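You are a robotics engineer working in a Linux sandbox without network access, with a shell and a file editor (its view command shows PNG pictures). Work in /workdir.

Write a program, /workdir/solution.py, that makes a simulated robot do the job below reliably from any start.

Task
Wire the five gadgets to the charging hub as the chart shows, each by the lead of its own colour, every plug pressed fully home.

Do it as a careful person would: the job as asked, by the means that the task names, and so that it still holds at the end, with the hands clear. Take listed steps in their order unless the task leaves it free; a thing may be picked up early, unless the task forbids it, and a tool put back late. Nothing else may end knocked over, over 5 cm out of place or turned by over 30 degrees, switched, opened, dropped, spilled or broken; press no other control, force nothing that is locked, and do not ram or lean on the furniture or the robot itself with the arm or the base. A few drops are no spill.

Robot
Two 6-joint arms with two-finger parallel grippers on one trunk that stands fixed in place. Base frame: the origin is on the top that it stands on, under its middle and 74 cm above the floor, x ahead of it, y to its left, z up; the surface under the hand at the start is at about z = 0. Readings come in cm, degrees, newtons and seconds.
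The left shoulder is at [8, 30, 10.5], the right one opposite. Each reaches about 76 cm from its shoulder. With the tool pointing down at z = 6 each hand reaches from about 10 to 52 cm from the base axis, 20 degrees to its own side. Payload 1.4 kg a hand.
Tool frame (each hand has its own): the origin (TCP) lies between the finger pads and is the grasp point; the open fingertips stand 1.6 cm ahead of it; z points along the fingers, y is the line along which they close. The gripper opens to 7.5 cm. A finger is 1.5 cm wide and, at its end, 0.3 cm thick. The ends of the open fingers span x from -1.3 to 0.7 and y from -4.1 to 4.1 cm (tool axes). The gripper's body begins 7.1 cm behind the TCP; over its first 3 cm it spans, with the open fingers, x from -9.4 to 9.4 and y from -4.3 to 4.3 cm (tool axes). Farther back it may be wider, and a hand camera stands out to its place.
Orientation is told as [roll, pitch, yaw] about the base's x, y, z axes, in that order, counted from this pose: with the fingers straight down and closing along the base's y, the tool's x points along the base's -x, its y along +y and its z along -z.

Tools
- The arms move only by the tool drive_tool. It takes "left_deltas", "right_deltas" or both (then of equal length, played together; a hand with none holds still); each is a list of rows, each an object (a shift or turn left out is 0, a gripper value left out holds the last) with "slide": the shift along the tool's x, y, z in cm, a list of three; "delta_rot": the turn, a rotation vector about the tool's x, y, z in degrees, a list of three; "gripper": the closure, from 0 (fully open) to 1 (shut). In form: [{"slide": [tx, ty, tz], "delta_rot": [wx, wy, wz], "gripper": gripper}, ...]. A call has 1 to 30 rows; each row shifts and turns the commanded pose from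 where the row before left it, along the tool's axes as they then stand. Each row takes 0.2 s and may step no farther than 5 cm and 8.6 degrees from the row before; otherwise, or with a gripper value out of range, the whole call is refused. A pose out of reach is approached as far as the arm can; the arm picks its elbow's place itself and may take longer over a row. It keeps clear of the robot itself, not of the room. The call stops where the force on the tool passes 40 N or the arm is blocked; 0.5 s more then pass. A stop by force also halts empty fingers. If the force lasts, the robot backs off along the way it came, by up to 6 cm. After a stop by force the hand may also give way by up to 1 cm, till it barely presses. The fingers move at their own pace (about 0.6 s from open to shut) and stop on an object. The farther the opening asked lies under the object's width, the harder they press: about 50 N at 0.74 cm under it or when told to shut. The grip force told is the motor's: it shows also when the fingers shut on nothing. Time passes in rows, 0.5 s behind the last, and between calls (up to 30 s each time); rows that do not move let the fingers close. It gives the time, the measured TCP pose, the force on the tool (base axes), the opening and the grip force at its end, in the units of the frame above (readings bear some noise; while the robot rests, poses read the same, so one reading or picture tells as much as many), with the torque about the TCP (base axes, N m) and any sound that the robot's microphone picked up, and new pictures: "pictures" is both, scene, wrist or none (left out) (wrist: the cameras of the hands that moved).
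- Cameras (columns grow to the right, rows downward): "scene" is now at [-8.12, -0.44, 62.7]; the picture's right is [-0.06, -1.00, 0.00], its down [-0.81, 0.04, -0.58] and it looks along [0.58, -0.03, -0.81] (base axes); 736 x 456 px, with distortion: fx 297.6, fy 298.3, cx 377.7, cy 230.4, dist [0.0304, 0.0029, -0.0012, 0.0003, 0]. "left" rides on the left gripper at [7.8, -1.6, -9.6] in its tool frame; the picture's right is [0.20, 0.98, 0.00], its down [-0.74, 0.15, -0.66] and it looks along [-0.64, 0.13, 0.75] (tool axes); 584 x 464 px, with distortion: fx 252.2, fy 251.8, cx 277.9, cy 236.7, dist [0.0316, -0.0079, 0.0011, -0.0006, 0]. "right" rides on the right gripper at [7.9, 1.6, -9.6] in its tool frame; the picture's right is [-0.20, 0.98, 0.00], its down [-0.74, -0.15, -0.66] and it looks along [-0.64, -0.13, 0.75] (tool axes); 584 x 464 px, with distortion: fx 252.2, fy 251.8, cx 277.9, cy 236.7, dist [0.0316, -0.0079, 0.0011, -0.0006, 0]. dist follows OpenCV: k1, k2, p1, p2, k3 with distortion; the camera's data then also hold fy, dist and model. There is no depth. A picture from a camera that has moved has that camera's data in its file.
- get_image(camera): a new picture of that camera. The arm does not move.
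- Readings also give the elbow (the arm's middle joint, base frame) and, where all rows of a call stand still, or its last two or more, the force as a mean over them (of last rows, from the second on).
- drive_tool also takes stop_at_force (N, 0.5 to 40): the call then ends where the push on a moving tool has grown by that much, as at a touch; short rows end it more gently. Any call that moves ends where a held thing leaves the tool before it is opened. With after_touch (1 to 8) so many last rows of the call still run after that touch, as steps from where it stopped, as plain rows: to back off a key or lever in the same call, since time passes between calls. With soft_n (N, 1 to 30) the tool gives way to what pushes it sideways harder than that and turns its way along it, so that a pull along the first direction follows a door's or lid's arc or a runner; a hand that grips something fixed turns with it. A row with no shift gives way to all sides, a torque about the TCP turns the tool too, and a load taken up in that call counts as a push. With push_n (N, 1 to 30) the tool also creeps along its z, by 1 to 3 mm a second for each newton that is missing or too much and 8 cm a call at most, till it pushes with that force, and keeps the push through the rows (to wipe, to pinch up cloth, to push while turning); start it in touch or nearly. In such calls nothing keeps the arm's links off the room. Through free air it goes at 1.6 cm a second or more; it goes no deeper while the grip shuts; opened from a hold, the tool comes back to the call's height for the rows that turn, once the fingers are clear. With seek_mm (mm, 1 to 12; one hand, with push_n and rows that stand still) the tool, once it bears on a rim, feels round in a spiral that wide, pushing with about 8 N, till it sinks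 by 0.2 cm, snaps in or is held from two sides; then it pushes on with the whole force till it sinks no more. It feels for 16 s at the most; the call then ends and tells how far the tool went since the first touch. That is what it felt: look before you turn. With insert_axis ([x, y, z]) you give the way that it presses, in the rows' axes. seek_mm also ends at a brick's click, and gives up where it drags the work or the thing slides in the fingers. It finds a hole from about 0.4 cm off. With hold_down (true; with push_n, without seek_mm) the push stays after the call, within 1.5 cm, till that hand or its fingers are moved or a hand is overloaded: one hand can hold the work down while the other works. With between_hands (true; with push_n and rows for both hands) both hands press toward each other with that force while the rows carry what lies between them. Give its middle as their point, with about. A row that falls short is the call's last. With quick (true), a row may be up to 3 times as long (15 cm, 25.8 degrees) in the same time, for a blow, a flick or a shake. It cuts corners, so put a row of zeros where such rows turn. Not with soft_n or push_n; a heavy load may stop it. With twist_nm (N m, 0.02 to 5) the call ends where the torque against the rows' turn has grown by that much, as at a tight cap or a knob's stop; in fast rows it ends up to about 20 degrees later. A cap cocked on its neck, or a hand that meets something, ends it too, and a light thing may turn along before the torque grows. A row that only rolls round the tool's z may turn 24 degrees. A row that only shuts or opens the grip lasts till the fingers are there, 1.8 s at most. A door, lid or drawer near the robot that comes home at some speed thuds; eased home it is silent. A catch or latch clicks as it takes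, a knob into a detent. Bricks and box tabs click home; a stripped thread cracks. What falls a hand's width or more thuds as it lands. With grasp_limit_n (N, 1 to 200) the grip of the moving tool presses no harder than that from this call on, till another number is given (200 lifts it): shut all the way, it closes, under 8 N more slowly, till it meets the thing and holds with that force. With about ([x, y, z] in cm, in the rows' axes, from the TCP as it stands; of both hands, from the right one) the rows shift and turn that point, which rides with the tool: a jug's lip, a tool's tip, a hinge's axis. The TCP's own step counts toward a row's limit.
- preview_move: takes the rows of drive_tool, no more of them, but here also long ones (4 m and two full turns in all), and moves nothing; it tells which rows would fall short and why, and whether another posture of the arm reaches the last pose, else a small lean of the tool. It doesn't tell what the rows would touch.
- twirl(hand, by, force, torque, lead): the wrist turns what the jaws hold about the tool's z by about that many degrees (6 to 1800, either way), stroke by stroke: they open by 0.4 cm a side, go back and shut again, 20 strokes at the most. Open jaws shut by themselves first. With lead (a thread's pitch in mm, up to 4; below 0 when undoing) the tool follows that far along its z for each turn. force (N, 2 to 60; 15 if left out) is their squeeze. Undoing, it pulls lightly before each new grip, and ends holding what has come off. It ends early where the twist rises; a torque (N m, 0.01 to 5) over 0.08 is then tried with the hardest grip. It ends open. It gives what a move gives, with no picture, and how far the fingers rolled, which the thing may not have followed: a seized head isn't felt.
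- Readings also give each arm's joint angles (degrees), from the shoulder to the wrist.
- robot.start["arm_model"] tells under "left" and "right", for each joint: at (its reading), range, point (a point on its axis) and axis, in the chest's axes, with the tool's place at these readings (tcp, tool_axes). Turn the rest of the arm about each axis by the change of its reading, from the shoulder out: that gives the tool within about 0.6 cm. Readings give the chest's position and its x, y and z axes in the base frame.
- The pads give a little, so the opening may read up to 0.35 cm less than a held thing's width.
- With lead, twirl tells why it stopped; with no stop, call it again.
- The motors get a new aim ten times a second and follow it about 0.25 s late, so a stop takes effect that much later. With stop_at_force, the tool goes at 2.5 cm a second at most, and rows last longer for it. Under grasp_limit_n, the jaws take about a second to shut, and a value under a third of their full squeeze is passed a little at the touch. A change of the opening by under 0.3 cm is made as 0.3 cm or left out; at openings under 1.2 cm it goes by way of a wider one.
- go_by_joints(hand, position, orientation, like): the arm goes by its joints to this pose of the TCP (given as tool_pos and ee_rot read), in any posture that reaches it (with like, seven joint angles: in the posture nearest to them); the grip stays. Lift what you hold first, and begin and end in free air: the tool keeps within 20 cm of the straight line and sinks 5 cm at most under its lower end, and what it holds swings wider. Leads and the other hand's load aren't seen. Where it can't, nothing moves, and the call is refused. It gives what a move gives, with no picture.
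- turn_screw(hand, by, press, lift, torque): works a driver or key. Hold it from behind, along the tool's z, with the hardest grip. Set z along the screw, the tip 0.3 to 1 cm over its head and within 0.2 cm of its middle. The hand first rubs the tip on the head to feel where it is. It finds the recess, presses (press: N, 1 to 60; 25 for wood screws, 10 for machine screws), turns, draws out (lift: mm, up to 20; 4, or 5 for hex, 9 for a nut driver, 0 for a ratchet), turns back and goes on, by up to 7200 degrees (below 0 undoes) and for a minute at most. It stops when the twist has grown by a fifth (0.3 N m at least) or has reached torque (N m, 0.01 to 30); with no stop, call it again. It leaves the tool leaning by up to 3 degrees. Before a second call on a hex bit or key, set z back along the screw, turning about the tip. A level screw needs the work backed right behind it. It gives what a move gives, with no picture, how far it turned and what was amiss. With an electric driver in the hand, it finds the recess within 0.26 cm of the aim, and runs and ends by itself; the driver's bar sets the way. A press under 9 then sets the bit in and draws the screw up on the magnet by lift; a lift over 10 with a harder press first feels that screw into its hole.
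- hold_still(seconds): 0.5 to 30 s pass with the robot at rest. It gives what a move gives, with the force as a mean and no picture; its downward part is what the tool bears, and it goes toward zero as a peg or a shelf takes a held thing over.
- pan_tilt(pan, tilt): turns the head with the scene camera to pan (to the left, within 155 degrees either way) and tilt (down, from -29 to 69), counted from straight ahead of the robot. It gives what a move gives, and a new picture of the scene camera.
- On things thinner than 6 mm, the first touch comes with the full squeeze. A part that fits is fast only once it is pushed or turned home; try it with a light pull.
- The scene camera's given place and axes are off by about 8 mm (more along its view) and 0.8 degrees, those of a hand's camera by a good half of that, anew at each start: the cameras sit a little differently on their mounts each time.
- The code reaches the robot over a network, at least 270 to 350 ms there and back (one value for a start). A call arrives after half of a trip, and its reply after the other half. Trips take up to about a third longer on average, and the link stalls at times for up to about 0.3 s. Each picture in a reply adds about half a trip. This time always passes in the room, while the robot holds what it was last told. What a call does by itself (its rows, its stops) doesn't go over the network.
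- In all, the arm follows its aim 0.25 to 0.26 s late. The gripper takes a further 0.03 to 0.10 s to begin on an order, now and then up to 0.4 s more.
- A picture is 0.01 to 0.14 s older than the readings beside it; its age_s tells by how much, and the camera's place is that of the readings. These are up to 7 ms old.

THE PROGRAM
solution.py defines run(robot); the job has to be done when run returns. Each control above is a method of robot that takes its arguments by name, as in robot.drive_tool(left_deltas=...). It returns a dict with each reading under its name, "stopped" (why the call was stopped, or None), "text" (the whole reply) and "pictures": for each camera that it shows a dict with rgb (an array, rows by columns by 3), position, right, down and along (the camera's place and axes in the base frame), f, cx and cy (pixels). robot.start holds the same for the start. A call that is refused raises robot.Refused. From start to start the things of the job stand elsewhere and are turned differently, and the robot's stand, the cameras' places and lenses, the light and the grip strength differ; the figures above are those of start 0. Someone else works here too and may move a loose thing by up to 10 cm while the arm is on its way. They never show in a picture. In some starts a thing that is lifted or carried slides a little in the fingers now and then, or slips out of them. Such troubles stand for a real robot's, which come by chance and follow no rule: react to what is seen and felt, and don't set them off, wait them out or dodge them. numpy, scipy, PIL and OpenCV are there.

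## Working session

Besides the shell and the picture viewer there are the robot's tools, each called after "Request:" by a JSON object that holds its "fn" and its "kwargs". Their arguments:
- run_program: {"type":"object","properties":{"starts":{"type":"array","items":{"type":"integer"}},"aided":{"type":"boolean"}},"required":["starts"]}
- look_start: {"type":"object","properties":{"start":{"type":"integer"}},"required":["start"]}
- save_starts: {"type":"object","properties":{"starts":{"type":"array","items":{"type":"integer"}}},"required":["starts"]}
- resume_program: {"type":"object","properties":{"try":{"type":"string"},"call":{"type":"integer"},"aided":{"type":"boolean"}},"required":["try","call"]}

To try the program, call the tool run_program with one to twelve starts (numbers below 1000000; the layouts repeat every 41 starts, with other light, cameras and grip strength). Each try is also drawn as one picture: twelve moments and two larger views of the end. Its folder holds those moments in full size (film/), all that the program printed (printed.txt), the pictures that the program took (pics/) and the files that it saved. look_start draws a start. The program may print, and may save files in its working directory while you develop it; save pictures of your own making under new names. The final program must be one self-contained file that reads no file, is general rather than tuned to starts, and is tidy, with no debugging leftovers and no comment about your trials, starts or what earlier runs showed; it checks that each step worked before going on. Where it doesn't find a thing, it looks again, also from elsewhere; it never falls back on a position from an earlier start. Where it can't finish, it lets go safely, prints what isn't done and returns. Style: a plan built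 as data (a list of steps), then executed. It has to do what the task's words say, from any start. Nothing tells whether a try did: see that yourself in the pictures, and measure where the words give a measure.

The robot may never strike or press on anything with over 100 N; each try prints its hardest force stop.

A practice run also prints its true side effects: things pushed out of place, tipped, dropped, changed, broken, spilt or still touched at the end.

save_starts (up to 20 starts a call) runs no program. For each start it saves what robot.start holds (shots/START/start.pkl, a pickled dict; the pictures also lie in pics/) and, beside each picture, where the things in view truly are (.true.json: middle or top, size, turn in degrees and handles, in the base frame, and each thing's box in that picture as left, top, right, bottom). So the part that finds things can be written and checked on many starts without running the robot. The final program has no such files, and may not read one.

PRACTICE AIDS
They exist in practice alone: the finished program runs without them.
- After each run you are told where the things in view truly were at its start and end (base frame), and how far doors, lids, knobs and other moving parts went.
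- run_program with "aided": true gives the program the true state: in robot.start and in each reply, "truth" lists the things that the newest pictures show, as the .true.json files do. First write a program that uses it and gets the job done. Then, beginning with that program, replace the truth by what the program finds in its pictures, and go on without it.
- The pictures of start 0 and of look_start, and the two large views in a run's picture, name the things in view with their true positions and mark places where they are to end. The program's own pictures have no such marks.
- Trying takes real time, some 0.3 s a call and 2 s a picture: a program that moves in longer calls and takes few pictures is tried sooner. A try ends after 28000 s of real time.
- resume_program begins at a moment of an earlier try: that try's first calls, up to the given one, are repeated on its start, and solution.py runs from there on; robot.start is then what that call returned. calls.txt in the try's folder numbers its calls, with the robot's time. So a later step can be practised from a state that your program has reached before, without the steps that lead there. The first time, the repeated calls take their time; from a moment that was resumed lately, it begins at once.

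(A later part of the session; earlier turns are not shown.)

```bash
cd /workdir && cat parts/p6_station.py; cat res.sh build.py; cat lg.py hv.py
```

```text
# ---------------------------------------------------------------- the robot and what it knows

# Calibration poses: (swing from the hub's bearing, reach, height, heading against the swing, tilt).
TOUR = [(0, 26, 27, 0, 30), (-25, 32, 23, 35, 28), (0, 38, 23, 0, 22), (20, 33, 23, -35, 28), (10, 26, 20, -15, 35),
        (18, 24, 11, -45, 38), (0, 23, 9, 0, 42), (0, 23, 14, 0, 12), (-22, 24, 11, 45, 38), (-12, 28, 21, -15, 35),
        (8, 30, 31, 15, 48)]


class Station:
    def __init__(self, robot):
        self.robot, self.reply = robot, robot.start
        self.arms = [Arm(self, hand) for hand in SIDE]
        self.head = HeadModel()
        self.snaps, self.pops = 0, 0  # how often a plug was heard to go home and to come loose
        self.hub, self.wall, self.ports = None, None, None
        self.gadgets = {}  # colour -> pose
        self.measured = set()  # the gadgets whose pose was read off their lettering
        self.pushes = dict.fromkeys(GADGETS, 0)  # how often each was pushed against the rail
        self.plugged = []  # (colour, end), where the end is "hub" or "gadget"
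        self.stuck = []  # those among them that have not snapped, but would not come out either
        self.identified = {}  # colour -> (end, place) of a plug that the fingers have told from the other by its width
        self.misses = []  # (a lead's colour or a gadget's name, place) where a hand has failed to find it
        self.on_top = None  # the lead that was laid out last
        self.second_look = None  # (colour, where the head saw it, its pose from close by) of a plug on which the cameras differ
        self.loose = {}  # colour -> end -> pose of the plugs that lie on the table
        self.scene = None

    def call(self, name, **arguments):
        try:
            self.reply = getattr(self.robot, name)(**arguments)
        except self.robot.Refused as refusal:
            raise Trouble(f"the robot refused {name}: {refusal}") from refusal
        heard = " ".join(re.findall(r"heard: (.*)", self.reply["text"]))
        self.snaps, self.pops = self.snaps + heard.count("snap"), self.pops + heard.count("pop")
        return self.reply

    @property
    def all_home(self):
        """Every plug that goes home snaps and every one that comes loose pops: as many as were plugged in must be home."""
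        return self.snaps - self.pops >= len(self.plugged)

    def other(self, arm):
        return self.arms[arm is self.arms[0]]

    def room(self, without=(), grow=0.0, **options):
        """The obstacles as they stand now, but for the gadgets of these colours."""
        rail = rail_x(self.hub)
        boxes = [box_round(HUB, self.hub, grow),
                 (rail + 0.5, self.hub[1], 0, 0.5 + grow, 50, RAIL_HEIGHT + grow),
                 (rail + 29, self.hub[1], 0, 5, 150, 100)]
        boxes += [(rail + front + 10, self.hub[1] - 4, 0, 10 + grow, 23 + grow, top) for front, top in ((4, 14), (9, 24), (14, 42))]
        boxes += [box_round(GADGETS[colour], pose, grow) for colour, pose in self.gadgets.items() if colour not in without]
        return Room(tuple(boxes), self.wall - grow, **options)

    def head_view(self, pan, tilt):
        picture = self.call("pan_tilt", pan=float(pan), tilt=float(tilt))["pictures"]["scene"]
        return View(picture, self.head.camera(picture))

    def pan_to_hub(self):
        return bearing([self.hub[0] - 4, self.hub[1] - 4])

    def fold_arms(self):
        """Lifts both hands straight out from between the things and parks them."""
        for arm in self.arms:
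            arm.drive([arm.q + [0, -20, 5, 0, 0, 0], READY])
            arm.fold()

    def find_hub(self):
        for pan in (self.reply["head pan, tilt"][0], 15, 45, -15):
            view = self.head_view(pan, 55)
            shares = colour_shares(view, view.on_level(view.lens[:2, 2], 0)[0], 30)
            self.hub = find_body(view, evidence(shares, "dark"), HUB, (35, 60), (-25, 65))
            if self.hub is not None:
                shift, fit = face_shift([(view, np.zeros(view.rgb.shape[:2], bool))], HUB_TOP, self.hub, 7, 7)
                self.hub += shift * (fit > 0.5)
                self.wall = find_wall(view, shares, self.hub)
                return
        raise Trouble("the hub is nowhere to be seen")

    def read_chart(self):
        for swing, tilt in ((0, 30), (-12, 22), (12, 35)):
            view = self.head_view(self.pan_to_hub() + swing, tilt)
            self.ports = read_chart(view, colour_shares(view, self.hub, 30), self.hub)
            if self.ports:
                return
        raise Trouble("the chart cannot be read")

    def look_round(self, swing=0, tilt=55):
        """A head view, the pixels that the robot hides in it, and its colours."""
        view = self.head_view(self.pan_to_hub() + swing, tilt)
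        robot = [drum(5, 0, 12), *(solid for arm in self.arms for solid in arm.solids(arm.q, arm.opening))]
        return view, covered(view, robot, 1), colour_shares(view, self.hub - [15, 0, 0], 25)

    def standing_before(self, pose):
        """The solids of the gadgets that may hide a thing at this pose from the head."""
        return [placed(solid, place) for colour, place in self.gadgets.items() if place[0] < pose[0] - 4
                for solid in GADGETS[colour].solids]

    def survey(self):
        """Parks the arms and finds the gadgets with the head camera."""
        for arm in self.arms:
            arm.park(self.room())
        snap(self)  #DEV
        for swing, tilt in ((0, 55), (-20, 48), (20, 48)):
            self.scene = view, hidden, shares = self.look_round(swing, tilt)
            guesses = {colour: find_gadget(view, shares, colour, self.hub) for colour in GADGETS}
            if all(guesses.values()):
                break
        self.gadgets.update({colour: poses[0] for colour, poses in guesses.items() if poses})
        if len(self.gadgets) < len(GADGETS):
            raise Trouble("a gadget is nowhere to be seen")
        self.measured = set()
        for colour, pose in self.gadgets.items():
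            unseen = hidden | covered(view, self.standing_before(pose))
            best = 0.3  # enough to tell the face from a blank side
            for guess in guesses[colour] or [pose]:
                exact, fit = locate(view, unseen, GADGETS[colour], guess)
                note("  gadget", colour, exact, round(fit, 2), guess - exact)  #DEV
                if fit > best:
                    self.gadgets[colour], best = exact if fit > 0.45 else guess, fit
                if best > 0.58:
                    break
            if best > 0.45:
                self.measured.add(colour)

    def calibrate(self):
        """Shows each hand's camera the scene from many postures and fits the arms' errors to the pictures."""
        self.survey()
        room = self.room(grow=2.5, floor=2.5)
        pictures = [self.head_view(self.pan_to_hub() + swing, tilt).picture for swing, tilt in ((-20, 57), (0, 35), (15, 55))]
        shots = [(self.head, picture, picture) for picture in pictures]
        for arm in self.arms:
            toward = np.clip(bearing(self.hub - arm_base(arm.hand)), -48, 48)
            for swing, reach, height, heading, tilt in TOUR:
                place = arm_base(arm.hand) * [1, 1, 0] + reach * along(toward + swing)
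                goals = [arm.model.joints(place + (height + rise) * UP, aim(toward + swing + heading, tilt))
                         for rise in (0, 5, 10)]
                goals = [q for q in goals if q is not None and room.clearance(arm, q, OPENING) > 1.5]
                if goals:
                    arm.travel(goals[0], room, look=True)
                    shots.append((arm.model, arm.q, arm.look()[0].picture))
            arm.park(room)
        agreeing = calibrate(shots)
        note("calibrated", agreeing, *(m.errors for m in (self.head, *(a.model for a in self.arms))))  #DEV
        for arm in self.arms:
            if sum(count > 40 for count, shot in zip(agreeing, shots) if shot[0] is arm.model) < 5:
                raise Trouble(f"too few pictures of the {arm.hand} hand agree")
        views = [View(picture, model.camera(at)) for model, at, picture in shots]
        looks = [(view, np.zeros(view.rgb.shape[:2], bool)) for view in views if view.position[2] > 22]
        shift, fit = face_shift(looks, HUB_TOP, self.hub, 7, 7)
        note("hub", self.hub + shift, shift, fit)  #DEV
        if fit < 0.25:
            raise Trouble("the hub's lettering cannot be made out")
        self.hub, self.wall = self.hub + shift, self.wall + shift[1]

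    def let_go(self):
        """Sets down whatever a hand holds and lifts the hand clear."""
        for arm in self.arms:
            if not arm.parked and self.hub is not None:
                with contextlib.suppress(Trouble):
                    arm.let_go(self.room(floor=-5))

    def socket(self, colour, end):
        """The body that takes this end of a lead, its pose, and the socket's place."""
        if end == "hub":
            body, pose, offset = HUB, self.hub, PORT_OFFSETS[self.ports[colour]]
        else:
            body, pose, offset = GADGETS[colour], self.gadgets[colour], 0
        return body, pose, placed(np.array([-body.depth / 2, offset, SOCKET_HEIGHT]), pose)
#!/bin/bash
# res.sh run call [code]: solution.py that goes on from a saved state
cat > /workdir/x.py <<EOT
def run(robot):
    station = resumed(robot, '/workdir/runs/$1/state$2.pkl')
    ${3:-survey_plugs(station); print(wire(station))}
EOT
cd /workdir && python3 build.py x.py && python3 -c "import prog"
import glob,sys,re
src=''.join(open(f).read() for f in sorted(glob.glob('/workdir/parts/p*.py')))
clean=''.join(l for l in src.splitlines(True) if not l.rstrip().endswith('#DEV'))
open('/workdir/final.py','w').write(clean.rstrip()+'\n')
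dev=src+'\n'+open('/workdir/devhead.py').read()
open('/workdir/prog.py','w').write(dev)
if len(sys.argv)>1:
    extra=open(sys.argv[1]).read() if sys.argv[1].endswith('.py') else ''
    open('/workdir/solution.py','w').write(clean.rstrip()+'\n' if sys.argv[1]=='final' else dev+'\n'+extra+'\n_run=run\ndef run(robot):\n    try: _run(Recorder(robot))\n    except Exception as e:\n        import traceback; note(traceback.format_exc()); print("CRASH", repr(e)[:150])\n')
import sys,re,glob
"lg.py run [from to]: without numbers only the events; with numbers every line of these calls"
r=sorted(glob.glob('/workdir/runs/'+sys.argv[1]))[-1]; n=0; t=''
ev=len(sys.argv)<3 or sys.argv[-1]=='e'
lo,hi=(int(sys.argv[2]),int(sys.argv[3])) if len(sys.argv)>3 else (0,1e9)
for l in open(r+'/log.txt'):
    l=re.sub(r"(, )?'[^']*stops so far[^']*'",'',l).replace('## []','')
    m=re.match(r'#(\d+) t=(\S+)',l)
    if m: n=int(m[1]); t=m[2] if m[2]!='None' else t
    if not lo<=n<=hi: continue
    if not ev:
        if not (m and len(l.split())==2): print(n,re.sub(r'array|np.float64| +(?= )','',l.rstrip())[:200])
    elif not (m and '##' not in l) and not re.match(r'[lr] \d|  |SNAP |down|slots',l): print(n,re.sub(r'array|np.float64| +(?= )','',l.rstrip())[:170])
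"hv.py out-cols scale run:call ... : crops of pictures; call may be 'sN' = Nth head picture at/after call N"
from dbg import *
import sys
ims=[];C={}
for a in sys.argv[3:]:
    r,n=a.split(':'); r=r if '_' in r else f'0*_start{r}'; R=C.get(r) or C.setdefault(r,Replay(r))
    if n[0]=='s': n=next((i for i,c in R.pics() if c=='scene' and i>=int(n[1:])),[i for i,c in R.pics() if c=='scene'][-1]); im=cv2.resize(R.img(n)[100:380,130:630],None,fx=1.6,fy=1.6,interpolation=cv2.INTER_CUBIC)
    else: n=next(i for i,c in R.pics() if i>=int(n)); im=R.img(n).copy()
    cv2.putText(im,f"{a.split(':')[0]}:{n}",(5,20),0,.7,(0,0,255),2); ims.append(im)
mont(ims,'v/a.png',int(sys.argv[1]),float(sys.argv[2]))
```

```bash
cd /workdir && python3 lg.py 041_start289 100 135 | cut -c1-180; grep -n "green\|yellow" parts/p3_things.py | head -20; sed -n 1,60p parts/p3_things.py
```

```text
100 r 2 [ 31.11 -23.11 1.82] [ 0.1 0.8 0.2 -0.4 -0.8 0.1] [ 1.1 -0.5 0.2] 0.3
101 r 1 [ 31.14 -23.1 1.69] [ 0.1 0.5 0.2 -0.2 -0.8 0. ] [-1.1 -0.4 0.8] 2.01
102 r 4 [ 31.13 -23.01 8.32] [-0.2 -0.2 -0.8 0.4 -0.6 -0.4] [-0.3 -0.9 -1.9] 2.01
103 r 16 [ 32.38 -29.87 30.74] [ 0.4 -0.1 -0.9 0.4 0.9 0.7] [-1. 0.1 -3.6] 2.01
104 #104 t=267.8 go_by_joints
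105 r 10 [ 25.08 -29.51 62.36] [-1.8 -0.3 -0.1 -0.9 -1.3 0.7] [ 0.3 -0.1 -2.6] 2.01
105 SNAP 105
106 #106 t=272.0 pan_tilt scene
106  gadget red [48.43 37.57 -0.47] 0.63 [-0.03 -0.29 -4.57]
106  gadget blue [47.05 26.15 -0.29] 0.74 [ 0.46 0.18 -1.45]
106  gadget white [44.3 -6.38 -0.26] 0.31 [ 1.01 -0.67 -6.07]
106  gadget white [48.16 -6.87 0.33] 0.73 [ 0.57 -0.27 0.15]
106  gadget yellow [ 47.34 -18.6 0.83] 0.65 [ 0.07 -0.15 -2.01]
106  gadget green [ 59.4 -28.63 4.85] 0.36 [-1.8 1.2 0.13]
106  plugs red [([20.6, 45.1, 75.7], 1.0, 1.78), ([24.9, 43.5, 66.9], 1.0, 1.23)]
106  plugs blue [([22.5, 37.1, 95.5], 1.0, 1.96), ([27.0, 37.1, 91.2], 1.0, 1.67)]
106  plugs white [([17.7, 0.8, 86.1], 1.0, 1.91), ([22.1, 0.6, 95.1], 1.0, 1.57), ([21.8, -6.8, 93.8], -0.16, 0.88)]
106  plugs yellow [([19.4, -12.8, 92.6], 1.0, 1.87), ([23.8, -12.3, 95.0], 1.0, 1.42), ([24.2, -19.5, -89.2], -0.22, 0.74)]
106  plugs green [([32.3, -9.2, 50.4], 1.0, 1.91), ([36.3, -3.9, 72.1], 1.0, 1.49)]
106 slots {'blue': ([47.15, 26.17, 0. ]), 'red': ([48.4 , 37.59, 0. ]), 'white': ([48.15, -6.89, 0. ]), 'yellow': ([ 47.3 , -18.65, 0. ]), 'green': ([ 47. , -27.85, 0. ])}
106 CARRY green [ 57.6 -27.43 4.98] [ 46. -27.85 0. ] right [ 0.78 0.45 -0.42]
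107 r 10 [ 32.41 -29.87 31.98] [0.1 0.1 1.1 0.3 0.2 0. ] [-0.4 0.2 0.5] 2.01
108 #108 t=284.7 right
108 r 9 [ 51.46 -31.61 10.35] [-0.1 1.1 0. -0.6 -0.5 -0.1] [0.4 0.6 1.8] 7.5
108 check_gadget green [ 0.24 -0.37] 0.6 8467
109 r 3 [ 54.77 -29.99 8.44] [ 0.3 0.8 -0.5 -1.3 0.5 0.6] [-3.5 1.6 0.1] 7.5
110 r 1 [ 55.05 -30.01 8.83] [ 0.3 -0.5 0.4 -0.5 0.4 0.4] [ 1.9 -0.8 0.2] 7.5
111 r 1 [ 54.68 -29.89 8.54] [ 0.1 -0.4 0.1 0.2 -0.4 0. ] [ 0.9 -0.1 0.5] 7.5
112 r 4 [ 56.9 -28.37 7.18] [ 0.3 0.8 -1. -0.6 0.5 0.4] [-3.3 0.6 0.9] 7.5
113 r 1 [ 56.98 -28.4 7.27] [ 0.3 0.8 -0.9 -0.5 0.4 0.4] [-3.1 0.5 0. ] 6.48
113 gadget width 6.48 [-0.07 -0.05 -0.13]
114 r 7 [ 56.9 -28.47 8.04] [ 0.2 -2.6 -2. -2.8 -1.2 0.2] [ 1. 0.1 -5.7] 6.48
114 weight 3.61126520846611 [-0.16 -0.11 0.64]
115 r 2 [ 57.03 -28.36 8.5 ] [ 0.1 -2.5 -1.8 -4.2 -1.7 0.3] [ 0.3 -0.3 -5.8] 6.48
115 weight 4.8205595894010225 [-0.03 -0.01 1.1 ]
116 r 2 [ 57.17 -28.45 8.99] [ 0.2 -2.5 -1.7 -4.9 -2. -0.2] [-0.4 0.8 -5.4] 6.48
116 weight 5.321806879100418 [ 0.11 -0.1 1.59]
117 r 15 [ 45.57 -28.3 9.85] [ 0. -0.6 -1. -4.9 -0.4 0.3] [ 1.1 0. -2. ] 6.06
118 r 12 [ 45.81 -28.21 8.68] [-0. 1.4 0.9 0.4 0.9 -0.5] [-2.1 0. 3.6] 6.06
119 r 1 [ 45.73 -28.44 7.98] [ 0.3 0.5 0.7 0.5 0.8 -0.4] [ 0.3 -0.1 0.8] 7.5
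120 r 3 [ 42.73 -29.67 8.49] [-0.4 -0.4 0.3 -0.8 -1.3 -0.1] [ 3.7 0. -1.9] 7.5
121 r 3 [ 38.75 -31.6 8.82] [-0. -1.2 -0.3 -2.9 -1.8 -0. ] [ 1.9 -0.2 -4.6] 7.5
121 PUSH green [ 46. -27.85 0. ] [ 47. -27.85 0. ] right
122 #122 t=311.7 right
122 r 12 [ 38.49 -27.35 10.22] [-0. 0.9 1.9 2. 0.3 0. ] [-1.1 -1. 5.9] 7.44
122 check_gadget green [-0.6 -0.1] 0.59 18410
123 r 2 [ 41.77 -27.46 8.58] [-0.2 3.6 3.1 7.3 0. 0. ] [-7.2 0.1 14.1] 7.44
124 r 19 [ 44.52 -27.48 8.35] [-0.1 4.1 1.6 7.7 -0.9 0.2] [-12.9 -1. 14.3] 7.44
125 r 30 [ 44.83 -27.64 8.93] [ 0.2 2.4 -0.1 -4.2 0.9 0.5] [-13.1 -0.8 8.4] 7.44
126 r 9 [ 44.8 -27.6 8.82] [ 0.2 3.9 0.6 -1.6 0.9 0.5] [-18.7 -0.2 13.4] 7.44
126 pushed [4.25 0.25 5.91] 1.3918343380291567
127 r 3 [ 36.99 -27.71 8.88] [ 0. 0.7 0.2 2.8 -0.2 -0.2] [ 1.1 -1.3 2.1] 7.44
128 r 6 [ 31.18 -30.11 29.24] [ 0.3 0. -2.4 -2.5 -0.3 0.1] [-1. 0.6 -7.3] 7.44
129 #129 t=332.3 go_by_joints
130 r 10 [ 26.59 -29.55 58.67] [-1.5 -0.5 -1.6 -7.5 -1.2 0.3] [-0.8 -1.3 -3.9] 7.44
130 SNAP 130
131 #131 t=336.5 pan_tilt scene
132 #132 t=338.9 pan_tilt scene
133 #133 t=341.5 pan_tilt scene
133  gadget red [48.46 37.61 0.01] 0.6 [-0.03 -0.32 -4.73]
133  gadget blue [47.06 26.11 -0.55] 0.72 [ 0.44 0.17 -0.58]
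133  gadget white [48.17 -6.89 0.14] 0.72 [-0.9 -0.05 0. ]
133  gadget yellow [ 47.37 -17.27 0.17] 0.66 [ 0.05 -0.07 -0.73]
133  gadget green [ 46.98 -27.19 -16.99] 0.2 [ 0.02 -0.66 16.99]
133  plugs red [([20.6, 45.1, 76.6], 1.0, 1.73), ([24.9, 43.5, 67.4], 1.0, 1.22)]
133  plugs blue [([22.5, 37.1, 94.3], 1.0, 1.92), ([27.0, 37.0, 91.3], 1.0, 1.67), ([37.7, -41.5, -1.1], 0.24, 1.41)]
133  plugs white [([17.7, 0.7, 90.8], 1.0, 2.08), ([22.1, 0.6, 94.0], 1.0, 1.71), ([17.8, -8.2, -86.3], -0.33, 0.77)]
133  plugs yellow [([23.8, -12.2, 94.0], 1.0, 1.44), ([19.4, -12.8, 92.6], 1.0, 1.92), ([24.3, -37.9, -128.4], -0.11, 0.7)]
133  plugs green [([32.4, -8.5, 52.2], 1.0, 1.92), ([35.8, -5.3, 73.6], 1.0, 1.48)]
133 slots {'blue': ([47.15, 26.14, 0. ]), 'red': ([48.4 , 37.61, 0. ]), 'white': ([48.15, -6.89, 0. ]), 'yellow': ([ 47.3 , -17.28, 0. ]), 'green': ([ 47. , -27.85, 0. ])}
133 STEP plug the green lead into the mosquito trap
133 SNAP 133
134 #134 t=347.8 pan_tilt scene
135 #135 t=350.1 pan_tilt scene
80:    "yellow": Body("emergency lantern", 8.2, 8.2, 15.0, (block(-4.1, 4.1, 8.2, 0, 5.8), drum(3.9, 13.2, 14.4)), "round",
82:    "green": Body("mosquito trap", 8.8, 8.8, 13.5, (block(-4.4, 4.4, 8.8, 0, 5.8), drum(3.9, 11.7, 12.9)), "flat",
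85:WOOD = np.array([0.8, 0.56])  # the table's green and blue as shares of its red
87:TINTS = {"red": (0.8, 0.33, 0.44), "blue": (0.28, 0.55, 1.35), "green": (0.45, 1.05, 0.97),
88:         "yellow": (1.3, 1.3, 0.55), "white": (1.2, 1.42, 1.92)}
90:CORD_LEVELS = {"red": 0.25, "blue": 0.35, "green": 0.25, "yellow": 0.45, "white": 0.6}
125:    """Pixels with the red restored that bright light has clipped: it is taken to be at least this multiple of the green."""

# ---------------------------------------------------------------- the things and how they look

def block(x0, x1, width, z0, z1):
    return np.array(list(itertools.product((x0, x1), (-width / 2, width / 2), (z0, z1))), float)


def drum(radius, z0, z1):
    return np.array([radius * along(a) + z * UP for a in range(0, 360, 30) for z in (z0, z1)])


def top_of(solid):
    return np.maximum(solid, [-np.inf, -np.inf, solid[:, 2].max() - 0.5])


@dataclass(frozen=True)
class Face:
    """A printed side of a thing.  Its marks are (text, y, height on the side, width, height, ink)."""
    origin: tuple
    up: tuple
    width: float
    marks: tuple  # ink is above 0 if lighter than the ground, below 0 if darker


@dataclass(frozen=True)
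class Body:
    """A thing with sockets.  Its x runs from the face, through its middle, to its back."""
    name: str
    depth: float
    width: float
    height: float
    solids: tuple  # the parts that have its colour
    socket: str
    lettering: tuple
    socket_ys: tuple = (0.0,)
    cord: int = 0  # the length of its lead between the plugs

    @property
    def face(self):
        sockets = tuple((text, y, SOCKET_HEIGHT, *look) for y in self.socket_ys for text, *look in SOCKET_MARKS[self.socket])
        return Face((-self.depth / 2, 0, 0), (0, 0, 1), self.width, self.lettering + sockets)


@dataclass(frozen=True)
class PlugShape:
    """A plug.  Its x runs toward the metal tip and is 0 at the front of the handle."""
    width: float
    height: float
    length: float
    tip: float
    tip_width: float


SOCKET_HEIGHT = 2.8
RAIL_HEIGHT = 4.0
HUB_TAB = 1.9  # how far the tabs that hold the hub stand out from its sides
PORT_OFFSETS = {1: 7.2, 2: 3.6, 3: 0.0, 4: -3.6, 5: -7.2}
SOCKET_MARKS = {"wide": (("box", 1.5, 0.75, 0.5), ("box", 1.32, 0.57, 0.0)),
                "flat": (("box", 1.1, 0.5, 0.4), ("box", 0.88, 0.32, -0.7)),
                "round": (("dot", 0.8, 0.8, 0.4), ("dot", 0.58, 0.58, -0.7))}
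```

```bash
cd /workdir && ls runs/041_start289 runs/041_start289/film; python3 hv.py 3 0.8 041_start289:s104 041_start289:107 041_start289:125
```

```text
runs/041_start289:
calls.pkl
calls.txt
calls00056.pkl
calls00204.pkl
calls00309.pkl
calls00431.pkl
calls00547.pkl
calls00637.pkl
calls00710.pkl
calls00797.pkl
calls00885.pkl
film
film.png
log.txt
pics
printed.txt
solution.py
state105.pkl
state130.pkl
state133.pkl
state150.pkl
state164.pkl
state175.pkl
state192.pkl
state210.pkl
state221.pkl
state232.pkl
state249.pkl
state260.pkl
state279.pkl
state303.pkl
state329.pkl
state346.pkl
state363.pkl
state380.pkl
state397.pkl
state414.pkl
state42.pkl
state425.pkl
state43.pkl
state436.pkl
state447.pkl
state466.pkl
state484.pkl
state505.pkl
state531.pkl
state557.pkl
state568.pkl
state579.pkl
state590.pkl
state601.pkl
state612.pkl
state62.pkl
state623.pkl
state633.pkl
state644.pkl
state647.pkl
state650.pkl
state653.pkl
state664.pkl
state675.pkl
state686.pkl
state697.pkl
state708.pkl
state719.pkl
state730.pkl
state740.pkl
state751.pkl
state762.pkl
state773.pkl
state784.pkl
state795.pkl
state8.pkl
state806.pkl
state817.pkl
state828.pkl
state839.pkl
state850.pkl
state861.pkl
state872.pkl
state88.pkl
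state883.pkl
state894.pkl

runs/041_start289/film:
00_0s.png
01_1612s.png
02_1852s.png
03_1975s.png
04_2070s.png
05_2158s.png
06_2216s.png
07_2283s.png
08_2314s.png
09_2345s.png
10_2402s.png
11_2422s.png
```

View /workdir/v/a.png

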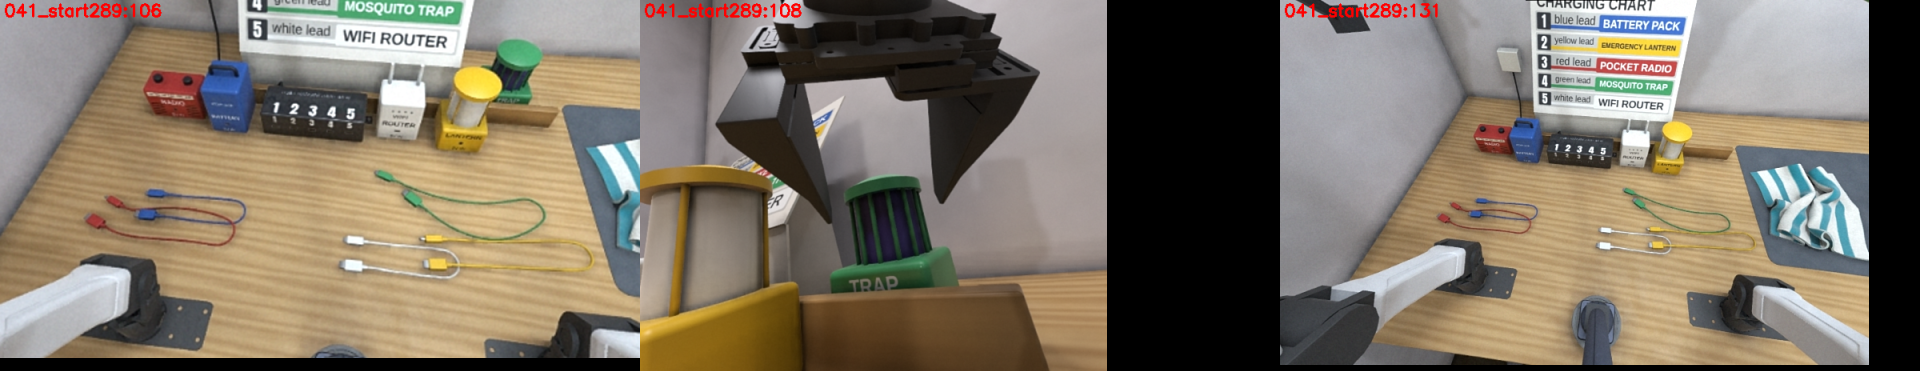

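```bash
cd /workdir && python3 hv.py 3 1.0 041_start289:122 030_start194:100; grep -l "CARRY green" runs/03*/log.txt runs/041*/log.txt | while read f; do echo $f; grep -A22 "CARRY green" $f | grep -v "^#" | cut -c1-140 | awk '/CARRY|gadget width/{print} /weight/{w=1} w&&/^[lr] /{print}' | sed -n '1,2p;5,9p'; done 2>/dev/null | head -150
```

```text
runs/030_start184/log.txt
CARRY green [ 45.77 -37.58 -16.96] [ 46.2  -35.92   0.  ] right [ 0.91  0.   -0.42]
gadget width 6.86 [ 0.05  0.01 -0.01]
runs/030_start194/log.txt
CARRY green [ 60.19 -31.53  66.54] [ 43.01 -34.36   0.  ] right [ 0.78 -0.45 -0.42]
gadget width 6.64 [-0.14  0.18 -0.12]
r 10 [ 32.49 -29.98  30.82] [-0.2  0.5  0.5  0.4  0.  -0.7] [ 0.3 -0.9  1.2] 6.01
r 8 [ 39.03 -34.72  10.94] [-0.1  1.   0.2 -0.7 -0.5 -0.5] [-0.9 -0.5  1.8] 7.5
r 5 [ 44.39 -33.97   8.48] [ 0.5  1.  -0.8 -1.1  0.1  0.6] [-2.7  0.2  0.6] 7.5
r 1 [ 44.54 -33.9    8.41] [ 0.5  0.7 -0.8 -0.8 -0.9  0.3] [-2.3 -0.5 -0.5] 7.5
r 1 [ 44.54 -33.98   8.48] [ 0.4 -0.5 -0.7 -0.1 -1.1 -0.3] [-1.1  0.1 -1.4] 7.5
runs/030_start200/log.txt
CARRY green [ 58.68 -32.35 -29.47] [ 46.07 -32.27   0.  ] right [ 0.45  0.78 -0.42]
gadget width 6.4 [-0.01  0.01 -0.12]
runs/030_start222/log.txt
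CARRY green [ 45.71 -45.07 -26.77] [ 46.16 -43.68   0.  ] right [ 0.88  0.23 -0.42]
gadget width 6.59 [ 0.07 -0.03  0.16]
CARRY green [ 45.97 -44.01  18.91] [ 46.16 -45.01   0.  ] right [ 0.91  0.   -0.42]
r 10 [ 32.33 -30.18  33.02] [ 0.1  0.3  0.6  0.3  0.  -0.1] [-0.5  0.  -0.2] 5.97
r 15 [ 39.   -46.6   10.44] [ 0.3  0.7  0.5 -0.5 -0.4 -0.4] [-0.1 -0.4  0.2] 7.49
r 3 [ 42.42 -44.99   8.52] [ 0.3  0.5 -0.5 -1.3  0.6  0.6] [-2.5  2.7 -0.4] 7.49
r 1 [ 42.53 -45.27   8.72] [ 0.2 -0.4  0.2 -0.2  0.6  0.2] [ 1.5 -1.7  0. ] 7.49
runs/032_start208/log.txt
CARRY green [ 59.22 -31.57 -31.81] [ 46.19 -32.5    0.  ] right [ 0.45  0.78 -0.42]
gadget width 6.76 [ 0.15  0.09 -0.06]
runs/032_start211/log.txt
CARRY green [ 59.5  -29.74 -32.83] [ 46.13 -28.07   0.  ] right [ 0.64  0.64 -0.42]
gadget width 6.07 [ 0.08 -0.1   0.03]
CARRY green [ 45.61 -27.96 -28.12] [ 46.13 -27.     0.  ] right [ 0.78  0.45 -0.42]
r 10 [ 32.69 -29.84  30.96] [ 0.   0.4  0.5  0.7  0.3 -0.4] [ 0.6 -0.2  1.7] 5.4
r 27 [ 38.28 -28.03  10.4 ] [-0.3 -0.2  0.7 -1.2 -0.2  0.3] [2.2 0.  0.7] 7.49
r 1 [ 38.28 -28.03  10.4 ] [-0.3 -0.2  0.7 -1.2 -0.2  0.3] [0.9 0.8 0.9] 7.49
r 5 [ 30.15 -28.31  14.21] [ 0.1  0.3 -1.3  0.7  0.2  0.2] [-0.1 -0.6 -2.4] 7.49
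runs/032_start235/log.txt
CARRY green [ 60.42 -31.52 -24.82] [ 46.13 -32.87   0.  ] right [ 0.45  0.78 -0.42]
gadget width 6.7 [-0.02 -0.01 -0.08]
runs/032_start240/log.txt
CARRY green [ 43.5  -45.81 -18.45] [ 46.12 -44.84   0.  ] right [ 0.91  0.   -0.42]
gadget width 6.1 [-0.06  0.11 -0.09]
runs/032_start263/log.txt
CARRY green [ 45.82 -44.88 -22.46] [ 46.21 -43.71   0.  ] right [ 0.88  0.23 -0.42]
gadget width 6.78 [0.02 0.01 0.06]
runs/041_start289/log.txt
CARRY green [ 57.6  -27.43   4.98] [ 46.   -27.85   0.  ] right [ 0.78  0.45 -0.42]
gadget width 6.48 [-0.07 -0.05 -0.13]
runs/041_start292/log.txt
CARRY green [ 43.73   3.32 -18.26] [46.16  4.29  0.  ] left [ 0.91  0.   -0.42]
gadget width 6.88 [ 0.2   0.06 -0.03]
runs/041_start300/log.txt
CARRY green [ 41.26   3.79 -23.02] [46.27  5.    0.  ] left [ 0.91  0.   -0.42]
gadget width 6.5 [ 0.08 -0.06  0.04]
runs/041_start322/log.txt
CARRY green [ 43.5  -45.77 -18.66] [ 46.09 -44.78   0.  ] right [ 0.91  0.   -0.42]
gadget width 6.1 [-0.19  0.09  0.07]
```

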